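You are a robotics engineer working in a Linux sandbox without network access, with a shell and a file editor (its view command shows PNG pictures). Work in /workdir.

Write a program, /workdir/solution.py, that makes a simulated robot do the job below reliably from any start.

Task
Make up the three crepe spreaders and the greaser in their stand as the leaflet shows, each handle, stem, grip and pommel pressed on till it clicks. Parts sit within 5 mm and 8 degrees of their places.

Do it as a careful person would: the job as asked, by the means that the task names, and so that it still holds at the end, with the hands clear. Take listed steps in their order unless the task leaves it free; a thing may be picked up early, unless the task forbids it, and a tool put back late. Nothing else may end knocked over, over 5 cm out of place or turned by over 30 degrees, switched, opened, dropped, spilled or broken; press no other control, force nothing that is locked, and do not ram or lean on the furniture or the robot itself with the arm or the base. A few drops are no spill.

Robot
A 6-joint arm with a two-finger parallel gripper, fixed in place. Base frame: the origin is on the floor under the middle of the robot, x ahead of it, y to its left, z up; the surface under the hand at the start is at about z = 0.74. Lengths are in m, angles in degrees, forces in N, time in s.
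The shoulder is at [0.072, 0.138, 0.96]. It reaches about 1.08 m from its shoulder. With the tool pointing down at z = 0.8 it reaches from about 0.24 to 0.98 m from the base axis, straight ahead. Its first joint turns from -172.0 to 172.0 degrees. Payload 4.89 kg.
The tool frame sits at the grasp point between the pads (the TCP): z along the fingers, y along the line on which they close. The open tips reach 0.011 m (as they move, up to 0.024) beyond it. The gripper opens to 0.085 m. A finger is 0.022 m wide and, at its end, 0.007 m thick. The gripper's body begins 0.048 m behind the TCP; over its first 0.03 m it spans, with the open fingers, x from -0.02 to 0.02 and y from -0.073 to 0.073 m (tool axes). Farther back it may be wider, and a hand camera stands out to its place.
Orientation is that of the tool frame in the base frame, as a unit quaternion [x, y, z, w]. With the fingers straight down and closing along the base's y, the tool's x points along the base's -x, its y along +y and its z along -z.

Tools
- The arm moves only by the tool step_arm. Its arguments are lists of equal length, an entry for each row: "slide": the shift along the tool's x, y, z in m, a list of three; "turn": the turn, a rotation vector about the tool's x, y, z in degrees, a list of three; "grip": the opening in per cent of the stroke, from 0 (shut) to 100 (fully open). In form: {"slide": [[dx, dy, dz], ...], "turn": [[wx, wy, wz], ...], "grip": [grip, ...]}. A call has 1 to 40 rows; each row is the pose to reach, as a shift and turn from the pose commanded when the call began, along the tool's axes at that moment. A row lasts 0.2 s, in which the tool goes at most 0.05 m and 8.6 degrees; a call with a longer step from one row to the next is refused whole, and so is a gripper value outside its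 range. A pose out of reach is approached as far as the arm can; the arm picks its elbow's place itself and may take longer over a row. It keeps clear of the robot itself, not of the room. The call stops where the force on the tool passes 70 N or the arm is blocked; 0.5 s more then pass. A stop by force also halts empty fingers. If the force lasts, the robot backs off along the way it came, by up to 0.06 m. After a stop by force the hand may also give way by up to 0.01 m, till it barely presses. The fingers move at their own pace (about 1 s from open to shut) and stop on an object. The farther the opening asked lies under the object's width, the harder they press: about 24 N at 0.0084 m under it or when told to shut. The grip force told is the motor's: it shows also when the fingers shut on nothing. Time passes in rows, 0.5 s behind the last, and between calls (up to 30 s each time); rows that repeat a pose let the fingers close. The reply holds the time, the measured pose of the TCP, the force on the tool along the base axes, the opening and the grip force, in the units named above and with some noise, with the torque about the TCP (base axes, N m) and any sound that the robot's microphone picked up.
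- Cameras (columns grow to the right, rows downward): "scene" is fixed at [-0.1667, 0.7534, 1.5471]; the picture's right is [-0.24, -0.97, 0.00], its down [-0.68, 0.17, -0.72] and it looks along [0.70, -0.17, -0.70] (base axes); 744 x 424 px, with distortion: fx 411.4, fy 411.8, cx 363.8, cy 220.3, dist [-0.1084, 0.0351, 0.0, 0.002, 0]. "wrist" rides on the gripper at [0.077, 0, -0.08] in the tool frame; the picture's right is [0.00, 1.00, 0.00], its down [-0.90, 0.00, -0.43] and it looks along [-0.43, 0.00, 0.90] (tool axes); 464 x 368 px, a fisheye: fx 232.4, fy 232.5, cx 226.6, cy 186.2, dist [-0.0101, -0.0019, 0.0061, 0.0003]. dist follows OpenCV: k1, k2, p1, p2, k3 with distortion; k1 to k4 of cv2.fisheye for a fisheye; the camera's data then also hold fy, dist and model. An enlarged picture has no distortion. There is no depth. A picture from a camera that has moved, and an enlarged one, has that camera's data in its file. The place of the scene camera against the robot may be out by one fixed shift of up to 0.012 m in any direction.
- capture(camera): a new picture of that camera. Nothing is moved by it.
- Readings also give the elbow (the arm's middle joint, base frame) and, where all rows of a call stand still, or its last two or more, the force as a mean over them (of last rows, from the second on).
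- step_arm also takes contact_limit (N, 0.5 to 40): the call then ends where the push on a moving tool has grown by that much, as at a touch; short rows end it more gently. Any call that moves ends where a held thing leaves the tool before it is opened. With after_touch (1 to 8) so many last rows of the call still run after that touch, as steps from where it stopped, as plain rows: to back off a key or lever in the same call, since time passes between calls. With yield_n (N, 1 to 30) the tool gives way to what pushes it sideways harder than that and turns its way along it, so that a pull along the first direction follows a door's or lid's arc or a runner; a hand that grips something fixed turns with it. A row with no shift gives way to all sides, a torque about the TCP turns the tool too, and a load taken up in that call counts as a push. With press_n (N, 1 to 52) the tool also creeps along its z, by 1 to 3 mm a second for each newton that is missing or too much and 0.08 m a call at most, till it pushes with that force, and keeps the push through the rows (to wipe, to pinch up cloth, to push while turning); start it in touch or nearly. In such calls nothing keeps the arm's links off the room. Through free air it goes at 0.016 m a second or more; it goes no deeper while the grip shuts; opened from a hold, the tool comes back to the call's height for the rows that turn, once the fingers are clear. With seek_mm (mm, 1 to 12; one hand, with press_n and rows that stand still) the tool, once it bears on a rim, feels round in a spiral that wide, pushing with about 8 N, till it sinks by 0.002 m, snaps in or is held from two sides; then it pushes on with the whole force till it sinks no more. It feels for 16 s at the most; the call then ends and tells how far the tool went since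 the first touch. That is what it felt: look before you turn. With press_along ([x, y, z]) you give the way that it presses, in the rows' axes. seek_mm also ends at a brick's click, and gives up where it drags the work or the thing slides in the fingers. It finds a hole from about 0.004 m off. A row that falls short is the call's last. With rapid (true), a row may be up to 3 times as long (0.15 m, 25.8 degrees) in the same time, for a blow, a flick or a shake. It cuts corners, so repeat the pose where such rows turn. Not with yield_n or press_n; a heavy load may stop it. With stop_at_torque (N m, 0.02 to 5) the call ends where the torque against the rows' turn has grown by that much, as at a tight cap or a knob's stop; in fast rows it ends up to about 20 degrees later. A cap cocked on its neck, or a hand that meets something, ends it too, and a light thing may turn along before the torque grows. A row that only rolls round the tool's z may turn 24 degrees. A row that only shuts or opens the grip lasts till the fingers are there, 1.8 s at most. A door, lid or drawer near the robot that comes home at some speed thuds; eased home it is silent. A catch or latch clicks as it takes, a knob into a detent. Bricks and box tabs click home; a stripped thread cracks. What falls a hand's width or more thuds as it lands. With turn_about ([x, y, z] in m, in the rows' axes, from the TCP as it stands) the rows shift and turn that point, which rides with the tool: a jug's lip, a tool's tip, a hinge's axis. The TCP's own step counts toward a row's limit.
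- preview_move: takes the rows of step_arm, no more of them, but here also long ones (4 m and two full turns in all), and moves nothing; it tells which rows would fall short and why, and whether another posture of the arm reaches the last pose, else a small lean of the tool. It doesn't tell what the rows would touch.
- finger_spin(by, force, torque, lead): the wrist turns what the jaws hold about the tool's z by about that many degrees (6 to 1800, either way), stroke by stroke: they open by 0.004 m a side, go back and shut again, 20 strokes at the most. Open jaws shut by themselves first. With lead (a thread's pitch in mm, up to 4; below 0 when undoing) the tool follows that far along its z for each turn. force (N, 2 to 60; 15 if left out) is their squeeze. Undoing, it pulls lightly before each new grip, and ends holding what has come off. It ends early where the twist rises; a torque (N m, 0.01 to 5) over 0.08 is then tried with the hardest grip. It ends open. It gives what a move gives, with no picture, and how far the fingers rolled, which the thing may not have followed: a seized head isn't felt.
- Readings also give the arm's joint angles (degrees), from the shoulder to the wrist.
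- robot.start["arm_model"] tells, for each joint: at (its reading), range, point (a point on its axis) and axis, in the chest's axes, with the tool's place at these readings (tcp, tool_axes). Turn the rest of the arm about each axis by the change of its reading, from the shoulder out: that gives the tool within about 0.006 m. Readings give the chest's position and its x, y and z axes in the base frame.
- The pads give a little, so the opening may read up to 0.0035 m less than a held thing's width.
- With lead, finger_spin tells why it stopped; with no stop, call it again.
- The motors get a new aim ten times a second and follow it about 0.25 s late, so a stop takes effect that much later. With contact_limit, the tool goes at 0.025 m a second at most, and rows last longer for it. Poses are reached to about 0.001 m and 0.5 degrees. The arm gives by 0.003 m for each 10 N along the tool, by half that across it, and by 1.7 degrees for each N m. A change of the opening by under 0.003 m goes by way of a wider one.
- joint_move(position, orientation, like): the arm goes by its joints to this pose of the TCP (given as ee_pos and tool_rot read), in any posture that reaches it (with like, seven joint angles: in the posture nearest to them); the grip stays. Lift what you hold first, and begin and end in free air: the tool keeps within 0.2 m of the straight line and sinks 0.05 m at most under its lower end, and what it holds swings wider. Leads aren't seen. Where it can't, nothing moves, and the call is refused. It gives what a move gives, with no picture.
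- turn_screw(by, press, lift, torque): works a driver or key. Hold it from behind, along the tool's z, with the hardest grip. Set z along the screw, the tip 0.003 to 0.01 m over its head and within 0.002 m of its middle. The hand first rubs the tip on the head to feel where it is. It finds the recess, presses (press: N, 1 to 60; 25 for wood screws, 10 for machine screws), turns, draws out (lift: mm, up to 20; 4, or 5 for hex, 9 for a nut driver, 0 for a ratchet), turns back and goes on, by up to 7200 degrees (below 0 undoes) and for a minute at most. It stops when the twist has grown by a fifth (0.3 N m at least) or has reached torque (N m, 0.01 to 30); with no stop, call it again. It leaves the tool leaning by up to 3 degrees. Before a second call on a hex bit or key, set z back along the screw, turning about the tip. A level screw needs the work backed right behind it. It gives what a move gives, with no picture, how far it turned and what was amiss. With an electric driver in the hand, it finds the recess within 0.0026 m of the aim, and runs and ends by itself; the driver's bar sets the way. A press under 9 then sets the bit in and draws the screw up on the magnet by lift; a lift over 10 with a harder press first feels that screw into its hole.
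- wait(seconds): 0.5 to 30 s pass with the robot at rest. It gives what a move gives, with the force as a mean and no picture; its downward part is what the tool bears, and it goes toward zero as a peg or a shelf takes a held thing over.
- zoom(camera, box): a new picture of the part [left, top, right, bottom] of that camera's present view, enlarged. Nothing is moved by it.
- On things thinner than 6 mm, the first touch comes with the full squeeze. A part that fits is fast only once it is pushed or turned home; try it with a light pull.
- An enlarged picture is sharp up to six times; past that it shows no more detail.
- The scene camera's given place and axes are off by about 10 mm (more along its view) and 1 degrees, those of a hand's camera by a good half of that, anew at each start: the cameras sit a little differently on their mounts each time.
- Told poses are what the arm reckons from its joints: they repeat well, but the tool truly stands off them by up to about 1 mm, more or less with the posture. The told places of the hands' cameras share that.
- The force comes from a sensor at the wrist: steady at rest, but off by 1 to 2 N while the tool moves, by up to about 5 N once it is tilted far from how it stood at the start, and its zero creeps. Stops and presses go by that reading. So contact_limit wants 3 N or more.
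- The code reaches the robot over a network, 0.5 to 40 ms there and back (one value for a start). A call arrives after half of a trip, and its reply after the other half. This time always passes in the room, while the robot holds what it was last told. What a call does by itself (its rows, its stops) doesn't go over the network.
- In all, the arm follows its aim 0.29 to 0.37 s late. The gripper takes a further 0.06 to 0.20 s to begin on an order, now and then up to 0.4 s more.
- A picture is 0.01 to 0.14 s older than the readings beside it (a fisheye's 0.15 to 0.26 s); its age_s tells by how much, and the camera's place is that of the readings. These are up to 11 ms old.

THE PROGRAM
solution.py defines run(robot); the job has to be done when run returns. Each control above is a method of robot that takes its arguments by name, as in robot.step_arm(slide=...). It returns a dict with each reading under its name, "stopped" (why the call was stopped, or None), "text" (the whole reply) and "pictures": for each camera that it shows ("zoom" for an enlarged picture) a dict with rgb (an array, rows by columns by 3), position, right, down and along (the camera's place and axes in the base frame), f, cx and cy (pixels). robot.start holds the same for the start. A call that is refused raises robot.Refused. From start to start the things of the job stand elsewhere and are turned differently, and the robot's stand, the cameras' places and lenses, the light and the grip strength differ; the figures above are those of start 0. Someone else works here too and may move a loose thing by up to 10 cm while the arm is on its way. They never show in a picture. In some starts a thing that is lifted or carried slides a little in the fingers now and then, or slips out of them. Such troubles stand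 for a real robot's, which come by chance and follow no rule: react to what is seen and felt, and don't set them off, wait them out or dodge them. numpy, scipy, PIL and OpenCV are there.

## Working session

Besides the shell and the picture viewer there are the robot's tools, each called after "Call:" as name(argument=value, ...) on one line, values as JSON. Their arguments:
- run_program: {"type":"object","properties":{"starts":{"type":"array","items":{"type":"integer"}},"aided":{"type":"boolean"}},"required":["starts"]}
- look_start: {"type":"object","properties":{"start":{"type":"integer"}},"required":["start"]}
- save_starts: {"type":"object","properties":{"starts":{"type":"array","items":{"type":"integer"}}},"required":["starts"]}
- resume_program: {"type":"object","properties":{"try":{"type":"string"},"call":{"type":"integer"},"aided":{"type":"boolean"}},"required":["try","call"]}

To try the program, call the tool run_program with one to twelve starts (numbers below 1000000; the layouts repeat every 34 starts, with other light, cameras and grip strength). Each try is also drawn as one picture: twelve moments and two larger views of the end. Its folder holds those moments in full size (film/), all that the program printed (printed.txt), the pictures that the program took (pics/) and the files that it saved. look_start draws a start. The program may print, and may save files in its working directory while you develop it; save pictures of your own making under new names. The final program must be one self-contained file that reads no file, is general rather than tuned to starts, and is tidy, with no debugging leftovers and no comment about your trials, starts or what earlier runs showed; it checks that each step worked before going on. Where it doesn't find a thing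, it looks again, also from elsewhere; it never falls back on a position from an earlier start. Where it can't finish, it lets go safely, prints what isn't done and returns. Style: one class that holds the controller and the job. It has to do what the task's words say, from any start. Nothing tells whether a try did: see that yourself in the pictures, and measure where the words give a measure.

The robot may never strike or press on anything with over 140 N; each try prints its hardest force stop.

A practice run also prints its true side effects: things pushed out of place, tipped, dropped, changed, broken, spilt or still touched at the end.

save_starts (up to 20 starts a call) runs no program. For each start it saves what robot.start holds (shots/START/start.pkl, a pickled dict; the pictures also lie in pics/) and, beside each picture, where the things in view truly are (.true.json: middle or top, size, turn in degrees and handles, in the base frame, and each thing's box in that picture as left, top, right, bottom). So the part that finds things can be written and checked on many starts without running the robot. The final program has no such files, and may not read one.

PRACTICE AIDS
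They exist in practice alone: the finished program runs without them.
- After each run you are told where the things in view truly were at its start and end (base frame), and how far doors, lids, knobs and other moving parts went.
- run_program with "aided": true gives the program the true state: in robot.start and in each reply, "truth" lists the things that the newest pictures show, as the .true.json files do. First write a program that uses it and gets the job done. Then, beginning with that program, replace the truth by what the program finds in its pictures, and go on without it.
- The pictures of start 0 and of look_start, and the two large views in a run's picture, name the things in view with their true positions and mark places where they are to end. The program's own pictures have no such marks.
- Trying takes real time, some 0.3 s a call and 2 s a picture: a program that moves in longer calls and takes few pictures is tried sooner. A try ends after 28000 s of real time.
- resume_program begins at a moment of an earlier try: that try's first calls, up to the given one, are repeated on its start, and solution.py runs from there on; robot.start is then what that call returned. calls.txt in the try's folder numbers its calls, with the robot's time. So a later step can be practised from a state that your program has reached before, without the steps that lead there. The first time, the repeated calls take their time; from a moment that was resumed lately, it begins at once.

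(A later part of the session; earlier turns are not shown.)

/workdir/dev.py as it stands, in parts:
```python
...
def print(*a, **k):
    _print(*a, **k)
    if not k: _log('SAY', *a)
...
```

View /workdir/runs/035_start2049/film.png

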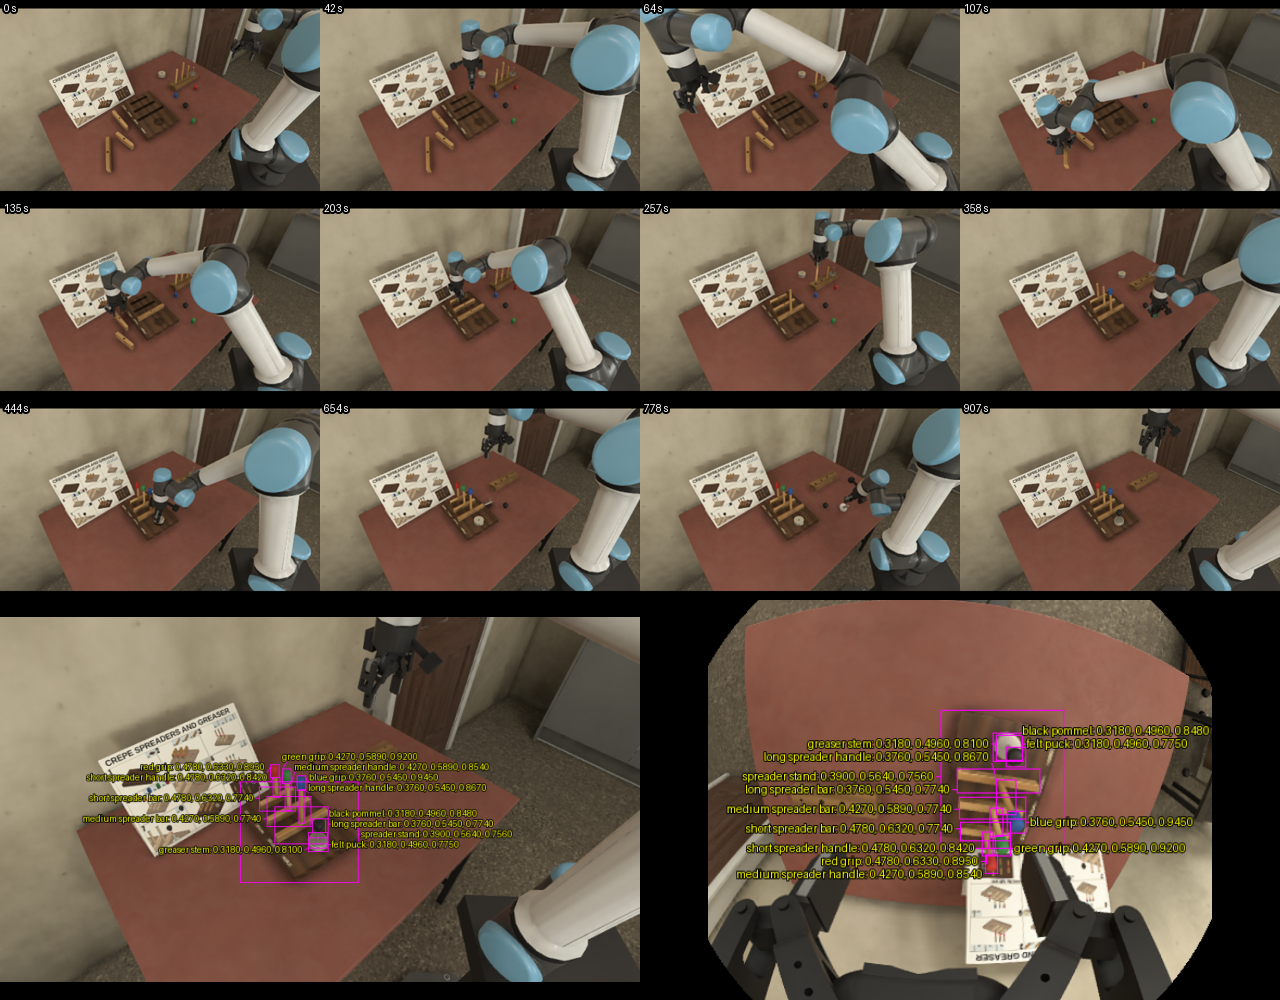

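View /workdir/runs/035_start2044/film.png

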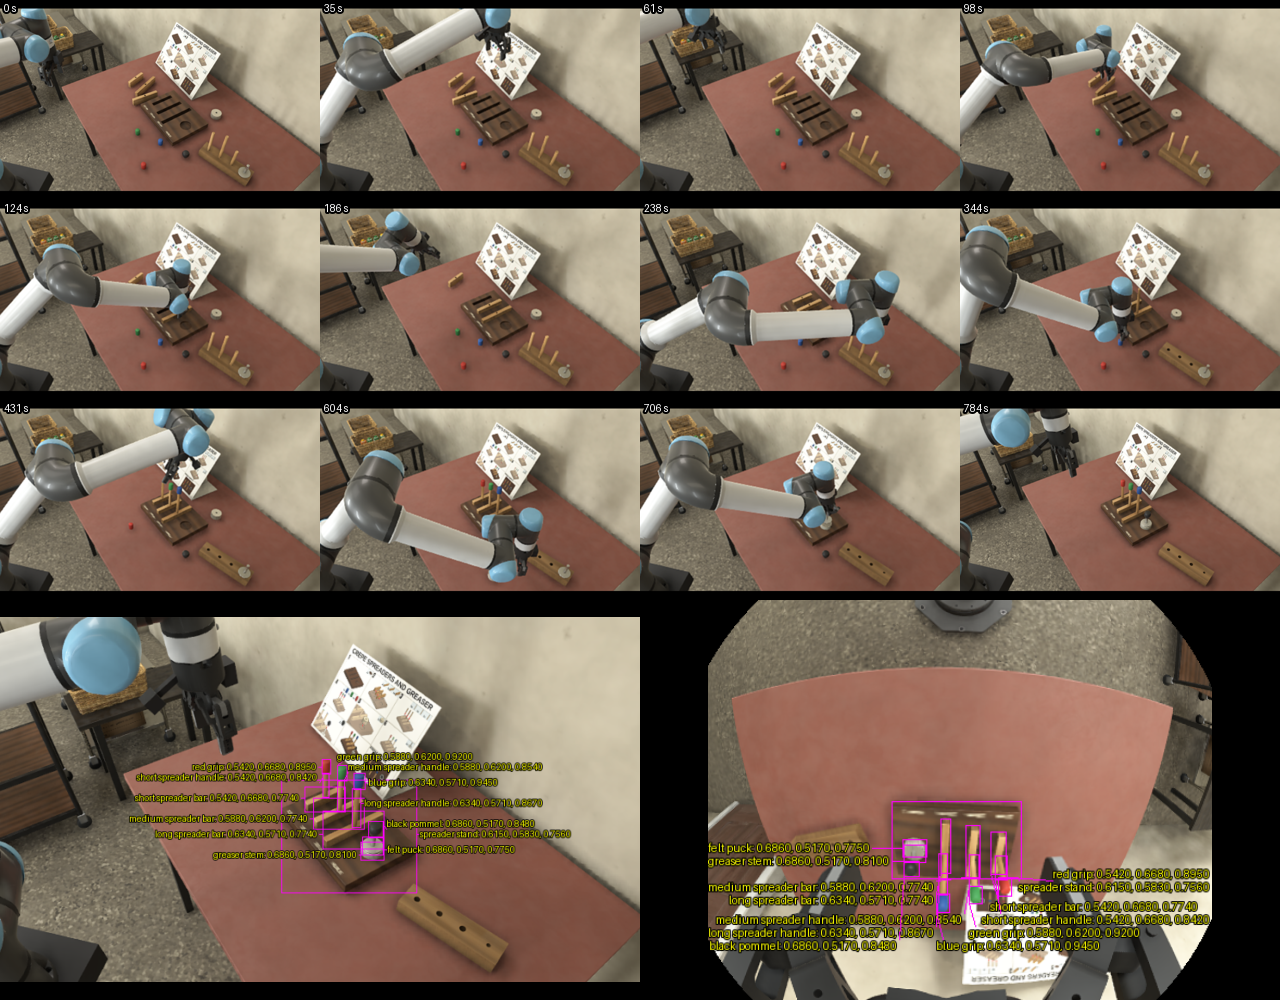

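Call:
run_program(starts=[2053,2054,2055,2056,2057,2058,2059,2060,2061,2062,2063,2064], aided=false)

```text
start 2053: the program ran to its end; ended at 695 s after 342 calls; force stops 0; side effects: none; picture: runs/036_start2053/film.png
truly, at the start (base frame, m): spreader stand middle [0.552, 0.419, 0.756], turned 35.0 degrees; short spreader bar middle [0.449, 0.706, 0.76], turned 103.0 degrees; medium spreader bar middle [0.29, 0.478, 0.76], turned -139.0 degrees; long spreader bar middle [0.203, 0.7, 0.76], turned -168.0 degrees; felt puck middle [0.64, 0.219, 0.754], turned -91.0 degrees; short spreader handle middle [0.798, 0.221, 0.81], turned -58.0 degrees; red grip middle [0.771, 0.071, 0.757], turned 104.0 degrees; medium spreader handle middle [0.737, 0.32, 0.822], turned -58.0 degrees; green grip middle [0.929, 0.502, 0.757], turned -171.0 degrees; long spreader handle middle [0.768, 0.271, 0.835], turned -58.0 degrees; blue grip middle [0.915, 0.133, 0.757], turned 34.0 degrees; greaser stem middle [0.831, 0.169, 0.797], turned -58.0 degrees; black pommel middle [0.699, 0.133, 0.756], turned 47.0 degrees
truly, at the end (base frame, m): spreader stand middle [0.552, 0.419, 0.756], turned 35.0 degrees; short spreader bar middle [0.456, 0.36, 0.774], turned 35.0 degrees; medium spreader bar middle [0.512, 0.398, 0.774], turned 35.0 degrees; long spreader bar middle [0.567, 0.437, 0.774], turned 35.0 degrees; felt puck middle [0.629, 0.48, 0.775], turned -103.0 degrees; short spreader handle middle [0.456, 0.36, 0.842], turned -41.0 degrees; red grip middle [0.457, 0.36, 0.895], turned 139.0 degrees; medium spreader handle middle [0.512, 0.397, 0.854], turned -47.0 degrees; green grip middle [0.512, 0.397, 0.92], turned -173.0 degrees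; long spreader handle middle [0.567, 0.437, 0.867], turned -41.0 degrees; blue grip middle [0.567, 0.437, 0.945], turned 54.0 degrees; greaser stem middle [0.629, 0.48, 0.81], turned -69.0 degrees; black pommel middle [0.629, 0.48, 0.848], turned 37.0 degrees
Looking again: the long bar slipped out of the fingers.
Looking again: the greaser stem slipped out of the fingers.
The spreaders and the greaser are made up.

start 2054: the program ran to its end; ended at 554 s after 312 calls; force stops 0; side effects: none; picture: runs/036_start2054/film.png
truly, at the start (base frame, m): spreader stand middle [0.552, 0.495, 0.756], turned -45.0 degrees; short spreader bar middle [0.381, 0.755, 0.76], turned -81.0 degrees; medium spreader bar middle [0.404, 0.671, 0.76], turned -46.0 degrees; long spreader bar middle [0.227, 0.769, 0.76], turned -145.0 degrees; felt puck middle [0.379, 0.384, 0.754], turned 171.0 degrees; short spreader handle middle [0.828, 0.288, 0.81], turned -34.0 degrees; red grip middle [0.674, 0.206, 0.757], turned 152.0 degrees; medium spreader handle middle [0.732, 0.352, 0.822], turned -34.0 degrees; green grip middle [0.667, 0.286, 0.757], turned -85.0 degrees; long spreader handle middle [0.78, 0.32, 0.835], turned -34.0 degrees; blue grip middle [0.74, 0.544, 0.757], turned 70.0 degrees; greaser stem middle [0.88, 0.253, 0.797], turned -34.0 degrees; black pommel middle [0.701, 0.158, 0.756], turned -171.0 degrees
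truly, at the end (base frame, m): spreader stand middle [0.552, 0.495, 0.756], turned -45.0 degrees; short spreader bar middle [0.476, 0.578, 0.774], turned -45.0 degrees; medium spreader bar middle [0.523, 0.531, 0.774], turned -45.0 degrees; long spreader bar middle [0.571, 0.483, 0.774], turned 135.0 degrees; felt puck middle [0.626, 0.43, 0.775], turned 142.0 degrees; short spreader handle middle [0.476, 0.578, 0.842], turned -30.0 degrees; red grip middle [0.476, 0.578, 0.895], turned 174.0 degrees; medium spreader handle middle [0.523, 0.531, 0.854], turned -37.0 degrees; green grip middle [0.523, 0.531, 0.92], turned -101.0 degrees; long spreader handle middle [0.571, 0.483, 0.867], turned -15.0 degrees; blue grip middle [0.57, 0.483, 0.945], turned 69.0 degrees; greaser stem middle [0.626, 0.43, 0.81], turned -45.0 degrees; black pommel middle [0.626, 0.43, 0.848], turned -151.0 degrees
The spreaders and the greaser are made up.

start 2055: the program ran to its end; ended at 580 s after 314 calls; force stops 0; side effects: none; picture: runs/036_start2055/film.png
truly, at the start (base frame, m): spreader stand middle [0.55, 0.582, 0.756], turned -58.0 degrees; short spreader bar middle [0.454, 0.798, 0.76], turned -60.0 degrees; medium spreader bar middle [0.28, 0.654, 0.76], turned -35.0 degrees; long spreader bar middle [0.203, 0.717, 0.76], turned -60.0 degrees; felt puck middle [0.722, 0.171, 0.754], turned 154.0 degrees; short spreader handle middle [0.83, 0.353, 0.81], turned -46.0 degrees; red grip middle [0.957, 0.327, 0.757], turned 74.0 degrees; medium spreader handle middle [0.749, 0.436, 0.822], turned -46.0 degrees; green grip middle [0.688, 0.26, 0.757], turned -149.0 degrees; long spreader handle middle [0.789, 0.394, 0.835], turned -46.0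 degrees; blue grip middle [0.418, 0.399, 0.757], turned -99.0 degrees; greaser stem middle [0.873, 0.308, 0.797], turned -46.0 degrees; black pommel middle [0.626, 0.355, 0.756], turned 107.0 degrees
truly, at the end (base frame, m): spreader stand middle [0.55, 0.582, 0.756], turned -58.0 degrees; short spreader bar middle [0.495, 0.68, 0.774], turned -58.0 degrees; medium spreader bar middle [0.532, 0.623, 0.774], turned -58.0 degrees; long spreader bar middle [0.567, 0.565, 0.774], turned -58.0 degrees; felt puck middle [0.606, 0.501, 0.775], turned -136.0 degrees; short spreader handle middle [0.495, 0.68, 0.842], turned 9.0 degrees; red grip middle [0.495, 0.68, 0.895], turned 30.0 degrees; medium spreader handle middle [0.531, 0.623, 0.854], turned 1.0 degrees; green grip middle [0.531, 0.623, 0.92], turned -80.0 degrees; long spreader handle middle [0.567, 0.565, 0.867], turned -29.0 degrees; blue grip middle [0.567, 0.565, 0.945], turned -97.0 degrees; greaser stem middle [0.606, 0.501, 0.81], turned 17.0 degrees; black pommel middle [0.606, 0.501, 0.848], turned 71.0 degrees
The spreaders and the greaser are made up.

start 2056: the program ran to its end; ended at 579 s after 324 calls; force stops 0; side effects: none; picture: runs/036_start2056/film.png
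truly, at the start (base frame, m): spreader stand middle [0.609, 0.284, 0.756], turned 134.0 degrees; short spreader bar middle [0.376, 0.708, 0.76], turned -98.0 degrees; medium spreader bar middle [0.375, 0.403, 0.76], turned -41.0 degrees; long spreader bar middle [0.563, 0.595, 0.76], turned -137.0 degrees; felt puck middle [0.779, 0.103, 0.754], turned -103.0 degrees; short spreader handle middle [0.895, 0.229, 0.81], turned -45.0 degrees; red grip middle [0.682, 0.45, 0.757], turned -158.0 degrees; medium spreader handle middle [0.813, 0.311, 0.822], turned -45.0 degrees; green grip middle [0.909, 0.102, 0.757], turned -30.0 degrees; long spreader handle middle [0.854, 0.27, 0.835], turned -45.0 degrees; blue grip middle [0.921, 0.3, 0.757], turned -111.0 degrees; greaser stem middle [0.939, 0.185, 0.797], turned -45.0 degrees; black pommel middle [0.955, 0.067, 0.756], turned -91.0 degrees
truly, at the end (base frame, m): spreader stand middle [0.609, 0.284, 0.756], turned 134.0 degrees; short spreader bar middle [0.681, 0.199, 0.774], turned -46.0 degrees; medium spreader bar middle [0.635, 0.248, 0.774], turned -46.0 degrees; long spreader bar middle [0.59, 0.296, 0.774], turned -46.0 degrees; felt puck middle [0.536, 0.35, 0.775], turned -99.0 degrees; short spreader handle middle [0.681, 0.199, 0.842], turned -45.0 degrees; red grip middle [0.681, 0.199, 0.895], turned 177.0 degrees; medium spreader handle middle [0.636, 0.248, 0.855], turned -47.0 degrees; green grip middle [0.636, 0.248, 0.92], turned 43.0 degrees; long spreader handle middle [0.59, 0.296, 0.867], turned -38.0 degrees; blue grip middle [0.59, 0.296, 0.945], turned -135.0 degrees; greaser stem middle [0.536, 0.35, 0.81], turned -46.0 degrees; black pommel middle [0.536, 0.35, 0.848], turned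 -84.0 degrees
The spreaders and the greaser are made up.

start 2057: the program ran to its end; ended at 548 s after 303 calls; force stops 0; side effects: none; picture: runs/036_start2057/film.png
truly, at the start (base frame, m): spreader stand middle [0.777, -0.333, 0.756], turned -135.0 degrees; short spreader bar middle [0.904, -0.107, 0.76], turned -137.0 degrees; medium spreader bar middle [0.853, -0.139, 0.76], turned -142.0 degrees; long spreader bar middle [0.98, -0.081, 0.76], turned 21.0 degrees; felt puck middle [0.399, -0.447, 0.754], turned -53.0 degrees; short spreader handle middle [0.541, -0.55, 0.81], turned -135.0 degrees; red grip middle [0.601, -0.762, 0.757], turned 155.0 degrees; medium spreader handle middle [0.624, -0.469, 0.822], turned -135.0 degrees; green grip middle [0.48, -0.669, 0.757], turned 114.0 degrees; long spreader handle middle [0.583, -0.509, 0.835], turned -135.0 degrees; blue grip middle [0.325, -0.586, 0.757], turned 35.0 degrees; greaser stem middle [0.497, -0.593, 0.797], turned -135.0 degrees; black pommel middle [0.459, -0.201, 0.756], turned 173.0 degrees; drilled block middle [0.56, -0.532, 0.758], turned -135.0 degrees
truly, at the end (base frame, m): spreader stand middle [0.777, -0.333, 0.756], turned -135.0 degrees; short spreader bar middle [0.86, -0.257, 0.774], turned -134.0 degrees; medium spreader bar middle [0.813, -0.305, 0.774], turned -135.0 degrees; long spreader bar middle [0.766, -0.353, 0.774], turned 45.0 degrees; felt puck middle [0.712, -0.406, 0.775], turned 8.0 degrees; short spreader handle middle [0.86, -0.257, 0.842], turned -82.0 degrees; red grip middle [0.86, -0.257, 0.895], turned -137.0 degrees; medium spreader handle middle [0.813, -0.305, 0.854], turned -90.0 degrees; green grip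 middle [0.813, -0.305, 0.92], turned -111.0 degrees; long spreader handle middle [0.766, -0.353, 0.867], turned -119.0 degrees; blue grip middle [0.766, -0.353, 0.945], turned 73.0 degrees; greaser stem middle [0.712, -0.406, 0.81], turned -74.0 degrees; black pommel middle [0.712, -0.406, 0.848], turned 128.0 degrees
The spreaders and the greaser are made up.

start 2058: the program ran to its end; ended at 553 s after 307 calls; force stops 0; side effects: none; picture: runs/036_start2058/film.png
truly, at the start (base frame, m): spreader stand middle [0.606, 0.487, 0.756], turned -51.0 degrees; short spreader bar middle [0.351, 0.584, 0.76], turned -49.0 degrees; medium spreader bar middle [0.432, 0.59, 0.76], turned -45.0 degrees; long spreader bar middle [0.355, 0.813, 0.76], turned -143.0 degrees; felt puck middle [0.373, 0.431, 0.754], turned 84.0 degrees; short spreader handle middle [0.906, 0.292, 0.81], turned -42.0 degrees; red grip middle [0.582, 0.222, 0.757], turned 85.0 degrees; medium spreader handle middle [0.819, 0.368, 0.822], turned -42.0 degrees; green grip middle [0.815, 0.205, 0.757], turned -164.0 degrees; long spreader handle middle [0.863, 0.33, 0.835], turned -42.0 degrees; blue grip middle [0.575, 0.111, 0.757], turned 61.0 degrees; greaser stem middle [0.953, 0.25, 0.797], turned -42.0 degrees; black pommel middle [0.524, 0.249, 0.756], turned 133.0 degrees
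truly, at the end (base frame, m): spreader stand middle [0.606, 0.487, 0.756], turned -51.0 degrees; short spreader bar middle [0.539, 0.578, 0.774], turned -51.0 degrees; medium spreader bar middle [0.581, 0.526, 0.774], turned -51.0 degrees; long spreader bar middle [0.624, 0.473, 0.774], turned 129.0 degrees; felt puck middle [0.672, 0.414, 0.775], turned 48.0 degrees; short spreader handle middle [0.539, 0.577, 0.842], turned -43.0 degrees; red grip middle [0.539, 0.577, 0.895], turned 161.0 degrees; medium spreader handle middle [0.581, 0.526, 0.854], turned -58.0 degrees; green grip middle [0.581, 0.526, 0.92], turned -178.0 degrees; long spreader handle middle [0.624, 0.473, 0.867], turned -20.0 degrees; blue grip middle [0.624, 0.473, 0.945], turned 93.0 degrees; greaser stem middle [0.672, 0.414, 0.81], turned 24.0 degrees; black pommel middle [0.672, 0.414, 0.848], turned 120.0 degrees
The spreaders and the greaser are made up.

start 2059: the program ran to its end; ended at 1042 s after 481 calls; force stops 0; side effects: none; picture: runs/036_start2059/film.png
truly, at the start (base frame, m): spreader stand middle [0.456, 0.426, 0.756], turned 133.0 degrees; short spreader bar middle [0.386, 0.711, 0.76], turned 125.0 degrees; medium spreader bar middle [0.453, 0.697, 0.76], turned 133.0 degrees; long spreader bar middle [0.21, 0.838, 0.76], turned -9.0 degrees; felt puck middle [0.623, 0.184, 0.754], turned 45.0 degrees; short spreader handle middle [0.763, 0.435, 0.81], turned -45.0 degrees; red grip middle [0.591, 0.582, 0.757], turned 14.0 degrees; medium spreader handle middle [0.681, 0.516, 0.822], turned -45.0 degrees; green grip middle [0.598, 0.284, 0.757], turned 124.0 degrees; long spreader handle middle [0.722, 0.475, 0.835], turned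 -45.0 degrees; blue grip middle [0.758, 0.323, 0.757], turned -43.0 degrees; greaser stem middle [0.808, 0.391, 0.797], turned -45.0 degrees; black pommel middle [0.875, 0.609, 0.756], turned -124.0 degrees
truly, at the end (base frame, m): spreader stand middle [0.456, 0.426, 0.756], turned 133.0 degrees; short spreader bar middle [0.529, 0.341, 0.774], turned -47.0 degrees; medium spreader bar middle [0.482, 0.388, 0.774], turned 133.0 degrees; long spreader bar middle [0.436, 0.437, 0.774], turned -47.0 degrees; felt puck middle [0.384, 0.493, 0.775], turned 50.0 degrees; short spreader handle middle [0.529, 0.341, 0.842], turned -56.0 degrees; red grip middle [0.529, 0.341, 0.895], turned -26.0 degrees; medium spreader handle middle [0.483, 0.389, 0.854], turned -69.0 degrees; green grip middle [0.483, 0.389, 0.92], turned 118.0 degrees; long spreader handle middle [0.436, 0.437, 0.867], turned -33.0 degrees; blue grip middle [0.437, 0.438, 0.945], turned -23.0 degrees; greaser stem middle [0.384, 0.493, 0.81], turned 29.0 degrees; black pommel middle [0.384, 0.493, 0.848], turned 34.0 degrees
Looking again: the medium bar slipped out of the fingers.
Looking again: the medium bar slipped out of the fingers.
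Looking again: the short bar slipped out of the fingers.
Looking again: the black pommel slipped out of the fingers.
Looking again: the black pommel slipped out of the fingers.
The spreaders and the greaser are made up.

start 2060: the program ran to its end; ended at 610 s after 340 calls; force stops 0; side effects: none; picture: runs/036_start2060/film.png
truly, at the start (base frame, m): spreader stand middle [0.533, 0.618, 0.756], turned -46.0 degrees; short spreader bar middle [0.292, 0.833, 0.76], turned -110.0 degrees; medium spreader bar middle [0.29, 0.571, 0.76], turned -45.0 degrees; long spreader bar middle [0.174, 0.55, 0.76], turned -59.0 degrees; felt puck middle [0.526, 0.347, 0.754], turned 168.0 degrees; short spreader handle middle [0.717, 0.342, 0.81], turned -34.0 degrees; red grip middle [0.815, 0.474, 0.757], turned -127.0 degrees; medium spreader handle middle [0.62, 0.406, 0.822], turned -34.0 degrees; green grip middle [0.84, 0.254, 0.757], turned -20.0 degrees; long spreader handle middle [0.669, 0.374, 0.835], turned -34.0 degrees; blue grip middle [0.48, 0.409, 0.757], turned -72.0 degrees; greaser stem middle [0.769, 0.307, 0.797], turned -34.0 degrees; black pommel middle [0.609, 0.205, 0.756], turned -22.0 degrees
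truly, at the end (base frame, m): spreader stand middle [0.533, 0.618, 0.756], turned -46.0 degrees; short spreader bar middle [0.458, 0.702, 0.774], turned -46.0 degrees; medium spreader bar middle [0.505, 0.654, 0.774], turned -46.0 degrees; long spreader bar middle [0.552, 0.606, 0.774], turned -45.0 degrees; felt puck middle [0.605, 0.551, 0.775], turned 151.0 degrees; short spreader handle middle [0.458, 0.702, 0.842], turned 31.0 degrees; red grip middle [0.458, 0.702, 0.895], turned -60.0 degrees; medium spreader handle middle [0.505, 0.654, 0.854], turned -45.0 degrees; green grip middle [0.505, 0.654, 0.92], turned 62.0 degrees; long spreader handle middle [0.552, 0.606, 0.867], turned -7.0 degrees; blue grip middle [0.552, 0.606, 0.945], turned -34.0 degrees; greaser stem middle [0.605, 0.551, 0.81], turned -45.0 degrees; black pommel middle [0.605, 0.551, 0.848], turned -30.0 degrees
The spreaders and the greaser are made up.

start 2061: the program ran to its end; ended at 602 s after 321 calls; force stops 0; side effects: none; picture: runs/036_start2061/film.png
truly, at the start (base frame, m): spreader stand middle [0.548, 0.567, 0.756], turned -42.0 degrees; short spreader bar middle [0.369, 0.682, 0.76], turned -64.0 degrees; medium spreader bar middle [0.406, 0.385, 0.76], turned -140.0 degrees; long spreader bar middle [0.327, 0.847, 0.76], turned 119.0 degrees; felt puck middle [0.732, 0.174, 0.754], turned 3.0 degrees; short spreader handle middle [0.856, 0.435, 0.81], turned -13.0 degrees; red grip middle [0.809, 0.117, 0.757], turned 16.0 degrees; medium spreader handle middle [0.743, 0.461, 0.822], turned -13.0 degrees; green grip middle [0.551, 0.282, 0.757], turned -116.0 degrees; long spreader handle middle [0.8, 0.448, 0.835], turned -13.0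 degrees; blue grip middle [0.939, 0.274, 0.757], turned -17.0 degrees; greaser stem middle [0.917, 0.421, 0.797], turned -13.0 degrees; black pommel middle [0.647, 0.285, 0.756], turned 147.0 degrees
truly, at the end (base frame, m): spreader stand middle [0.548, 0.567, 0.756], turned -42.0 degrees; short spreader bar middle [0.469, 0.646, 0.774], turned -42.0 degrees; medium spreader bar middle [0.518, 0.601, 0.774], turned -42.0 degrees; long spreader bar middle [0.567, 0.557, 0.774], turned 138.0 degrees; felt puck middle [0.624, 0.505, 0.775], turned 13.0 degrees; short spreader handle middle [0.468, 0.646, 0.842], turned -20.0 degrees; red grip middle [0.468, 0.646, 0.895], turned 23.0 degrees; medium spreader handle middle [0.518, 0.602, 0.854], turned -28.0 degrees; green grip middle [0.518, 0.602, 0.92], turned -127.0 degrees; long spreader handle middle [0.567, 0.557, 0.867], turned -7.0 degrees; blue grip middle [0.567, 0.557, 0.945], turned 17.0 degrees; greaser stem middle [0.624, 0.505, 0.81], turned 33.0 degrees; black pommel middle [0.624, 0.505, 0.848], turned 136.0 degrees
Looking again: the long bar slipped out of the fingers.
The spreaders and the greaser are made up.

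start 2062: the program ran to its end; ended at 566 s after 312 calls; force stops 0; side effects: none; picture: runs/036_start2062/film.png
truly, at the start (base frame, m): spreader stand middle [0.603, 0.6, 0.756], turned 135.0 degrees; short spreader bar middle [0.249, 0.721, 0.76], turned -12.0 degrees; medium spreader bar middle [0.291, 0.549, 0.76], turned -28.0 degrees; long spreader bar middle [0.44, 0.784, 0.76], turned 136.0 degrees; felt puck middle [0.458, 0.464, 0.754], turned 134.0 degrees; short spreader handle middle [0.814, 0.332, 0.81], turned -45.0 degrees; red grip middle [0.748, 0.176, 0.757], turned 90.0 degrees; medium spreader handle middle [0.732, 0.414, 0.822], turned -45.0 degrees; green grip middle [0.621, 0.365, 0.757], turned 57.0 degrees; long spreader handle middle [0.773, 0.373, 0.835], turned -45.0 degrees; blue grip middle [0.486, 0.395, 0.757], turned -62.0 degrees; greaser stem middle [0.857, 0.288, 0.797], turned -45.0 degrees; black pommel middle [0.878, 0.429, 0.756], turned -162.0 degrees
truly, at the end (base frame, m): spreader stand middle [0.603, 0.6, 0.756], turned 135.0 degrees; short spreader bar middle [0.678, 0.517, 0.774], turned -45.0 degrees; medium spreader bar middle [0.63, 0.563, 0.774], turned -45.0 degrees; long spreader bar middle [0.583, 0.611, 0.774], turned 135.0 degrees; felt puck middle [0.53, 0.664, 0.775], turned -180.0 degrees; short spreader handle middle [0.678, 0.517, 0.842], turned -52.0 degrees; red grip middle [0.678, 0.517, 0.895], turned 90.0 degrees; medium spreader handle middle [0.63, 0.563, 0.854], turned -52.0 degrees; green grip middle [0.63, 0.563, 0.92], turned 34.0 degrees; long spreader handle middle [0.583, 0.611, 0.867], turned -22.0 degrees; blue grip middle [0.583, 0.611, 0.945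], turned -84.0 degrees; greaser stem middle [0.53, 0.664, 0.81], turned -52.0 degrees; black pommel middle [0.53, 0.664, 0.848], turned -177.0 degrees
The spreaders and the greaser are made up.

start 2063: the program ran to its end; ended at 550 s after 295 calls; force stops 0; side effects: none; picture: runs/036_start2063/film.png
truly, at the start (base frame, m): spreader stand middle [0.501, 0.515, 0.756], turned -45.0 degrees; short spreader bar middle [0.204, 0.656, 0.76], turned 76.0 degrees; medium spreader bar middle [0.424, 0.724, 0.76], turned -53.0 degrees; long spreader bar middle [0.277, 0.867, 0.76], turned 152.0 degrees; felt puck middle [0.786, 0.556, 0.754], turned -69.0 degrees; short spreader handle middle [0.777, 0.336, 0.81], turned -62.0 degrees; red grip middle [0.603, 0.265, 0.757], turned -35.0 degrees; medium spreader handle middle [0.723, 0.439, 0.822], turned -62.0 degrees; green grip middle [0.643, 0.197, 0.757], turned 156.0 degrees; long spreader handle middle [0.75, 0.388, 0.835], turned -62.0 degrees; blue grip middle [0.643, 0.641, 0.757], turned 40.0 degrees; greaser stem middle [0.806, 0.282, 0.797], turned -62.0 degrees; black pommel middle [0.668, 0.578, 0.756], turned -120.0 degrees
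truly, at the end (base frame, m): spreader stand middle [0.501, 0.515, 0.756], turned -45.0 degrees; short spreader bar middle [0.425, 0.597, 0.774], turned 135.0 degrees; medium spreader bar middle [0.472, 0.55, 0.774], turned -45.0 degrees; long spreader bar middle [0.52, 0.503, 0.774], turned 135.0 degrees; felt puck middle [0.573, 0.451, 0.775], turned -93.0 degrees; short spreader handle middle [0.425, 0.597, 0.842], turned 8.0 degrees; red grip middle [0.425, 0.597, 0.895], turned 40.0 degrees; medium spreader handle middle [0.472, 0.55, 0.854], turned -74.0 degrees; green grip middle [0.472, 0.55, 0.92], turned 149.0 degrees; long spreader handle middle [0.52, 0.503, 0.867], turned -44.0 degrees; blue grip middle [0.52, 0.503, 0.945], turned 18.0 degrees; greaser stem middle [0.573, 0.451, 0.81], turned -75.0 degrees; black pommel middle [0.573, 0.451, 0.848], turned -158.0 degrees
The spreaders and the greaser are made up.

start 2064: the program ran to its end; ended at 539 s after 301 calls; force stops 0; side effects: none; picture: runs/036_start2064/film.png
truly, at the start (base frame, m): spreader stand middle [0.627, 0.622, 0.756], turned -45.0 degrees; short spreader bar middle [0.351, 0.705, 0.76], turned 100.0 degrees; medium spreader bar middle [0.476, 0.844, 0.76], turned 77.0 degrees; long spreader bar middle [0.289, 0.848, 0.76], turned -66.0 degrees; felt puck middle [0.494, 0.518, 0.754], turned 20.0 degrees; short spreader handle middle [0.86, 0.406, 0.81], turned -45.0 degrees; red grip middle [0.925, 0.289, 0.757], turned 162.0 degrees; medium spreader handle middle [0.778, 0.488, 0.822], turned -45.0 degrees; green grip middle [0.866, 0.584, 0.757], turned 77.0 degrees; long spreader handle middle [0.819, 0.447, 0.835], turned -45.0 degrees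; blue grip middle [0.649, 0.345, 0.757], turned 140.0 degrees; greaser stem middle [0.904, 0.362, 0.797], turned -45.0 degrees; black pommel middle [0.705, 0.365, 0.756], turned 177.0 degrees
truly, at the end (base frame, m): spreader stand middle [0.627, 0.622, 0.756], turned -45.0 degrees; short spreader bar middle [0.553, 0.706, 0.774], turned 135.0 degrees; medium spreader bar middle [0.599, 0.658, 0.774], turned 135.0 degrees; long spreader bar middle [0.647, 0.61, 0.774], turned -45.0 degrees; felt puck middle [0.702, 0.558, 0.775], turned -8.0 degrees; short spreader handle middle [0.553, 0.706, 0.842], turned -45.0 degrees; red grip middle [0.553, 0.706, 0.895], turned -64.0 degrees; medium spreader handle middle [0.599, 0.658, 0.855], turned -62.0 degrees; green grip middle [0.599, 0.658, 0.92], turned 62.0 degrees; long spreader handle middle [0.647, 0.61, 0.867], turned -31.0 degrees; blue grip middle [0.647, 0.61, 0.945], turned 154.0 degrees; greaser stem middle [0.702, 0.558, 0.81], turned 16.0 degrees; black pommel middle [0.702, 0.558, 0.848], turned 155.0 degrees
The spreaders and the greaser are made up.
```

```bash
cd /workdir && cat > tmp/chk.py <<'E'
import numpy as np
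D = {
2053: ((.552,.419,35), [(.456,.36),(.512,.398),(.567,.437),(.629,.48)]),
2054: ((.552,.495,-45), [(.476,.578),(.523,.531),(.571,.483),(.626,.43)]),
2055: ((.55,.582,-58), [(.495,.68),(.532,.623),(.567,.565),(.606,.501)]),
2056: ((.609,.284,134), [(.681,.199),(.635,.248),(.59,.296),(.536,.35)]),
2057: ((.777,-.333,-135), [(.86,-.257),(.813,-.305),(.766,-.353),(.712,-.406)]),
2058: ((.606,.487,-51), [(.539,.578),(.581,.526),(.624,.473),(.672,.414)]),
2059: ((.456,.426,133), [(.529,.341),(.482,.388),(.436,.437),(.384,.493)]),
2060: ((.533,.618,-46), [(.458,.702),(.505,.654),(.552,.606),(.605,.551)]),
2061: ((.548,.567,-42), [(.469,.646),(.518,.601),(.567,.557),(.624,.505)]),
2062: ((.603,.6,135), [(.678,.517),(.63,.563),(.583,.611),(.53,.664)]),
2063: ((.501,.515,-45), [(.425,.597),(.472,.55),(.52,.503),(.573,.451)]),
2064: ((.627,.622,-45), [(.553,.706),(.599,.658),(.647,.61),(.702,.558)])}
for s, ((x, y, a), P) in D.items():
    a = np.radians(a); R = np.array([[np.cos(a), -np.sin(a)], [np.sin(a), np.cos(a)]])
    q = (np.array(P) - [x, y]) @ R - [(-.112, .006), (-.045, .006), (.022, .006), (.098, .006)]
    print(s, np.round(np.linalg.norm(q, axis=1) * 1e3, 1))
E
python tmp/chk.py; cat runs/03[56]_start20*/printed.txt | sort | uniq -c; grep -l slipped runs/03[56]_start20*/printed.txt | wc -l; cmp solution.py runs/036_start2064/solution.py && cmp solution.py runs/035_start2040/solution.py && echo same; grep -nE "open\(|pickle|truth|DEV|^class " solution.py
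```

```text
2053 [0.9 0.3 0.6 0.2]
2054 [1.1 1.4 1.1 0.5]
2055 [0.8 0.8 1.5 1.5]
2056 [1.5 1.1 0.7 0.7]
2057 [1.1 0.4 0.4 0.5]
2058 [1.2 1.4 0.8 0.7]
2059 [1.4 1.  1.2 1. ]
2060 [1.7 1.2 0.7 0.8]
2061 [0.5 0.8 1.4 1.2]
2062 [0.4 1.1 0.4 1.2]
2063 [1.8 1.8 1.1 1.9]
2064 [1.1 0.4 0.7 1.8]
      2 Looking again: the black pommel slipped out of the fingers.
      4 Looking again: the greaser stem slipped out of the fingers.
      3 Looking again: the long bar slipped out of the fingers.
      2 Looking again: the medium bar slipped out of the fingers.
      1 Looking again: the medium handle slipped out of the fingers.
      1 Looking again: the red grip slipped out of the fingers.
      2 Looking again: the short bar slipped out of the fingers.
     24 The spreaders and the greaser are made up.
8
same
749:class Job:
```

View /workdir/runs/036_start2059/film.png

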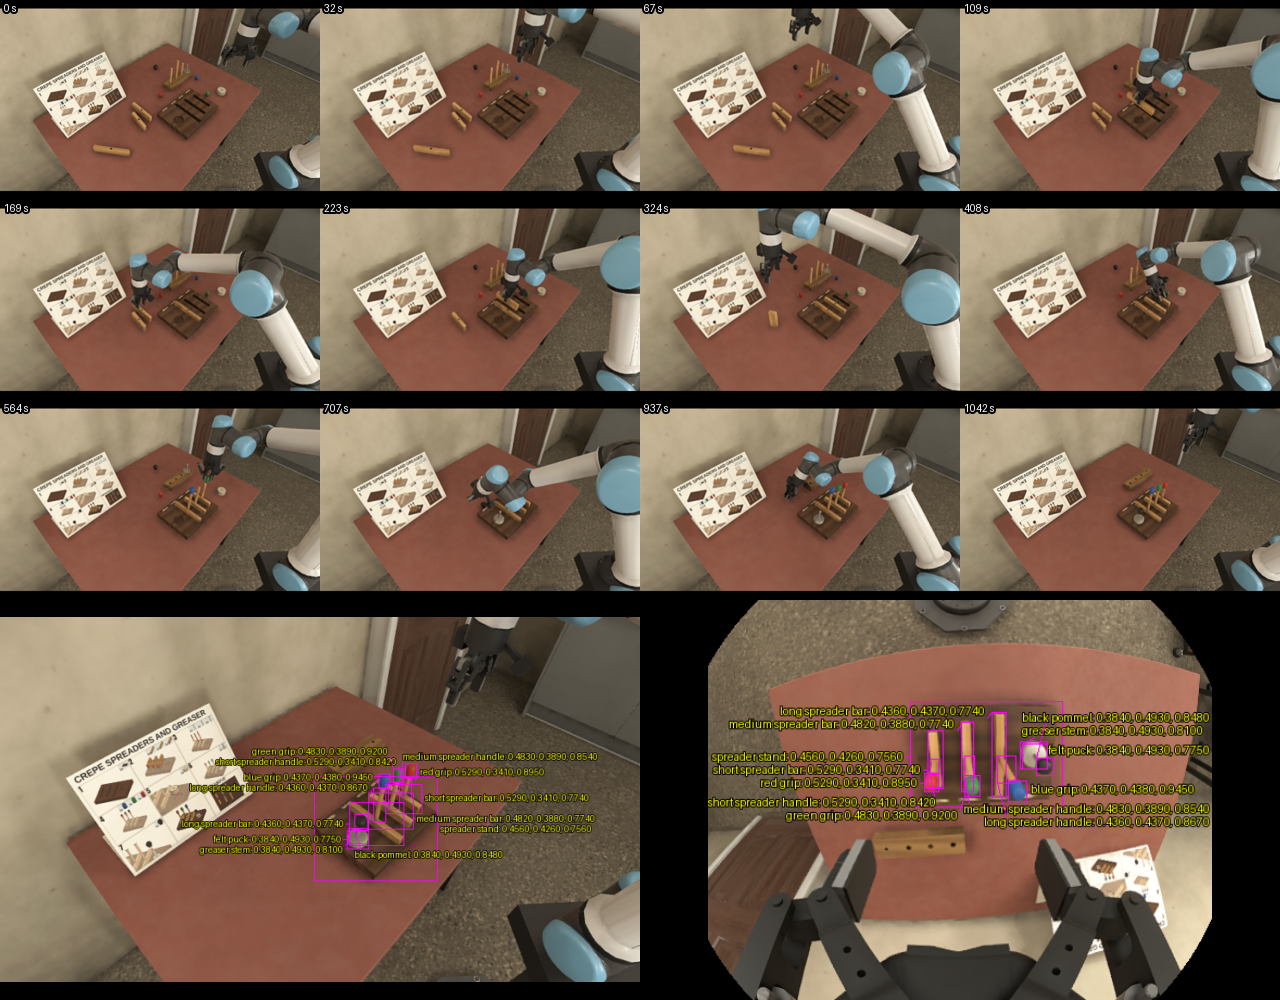

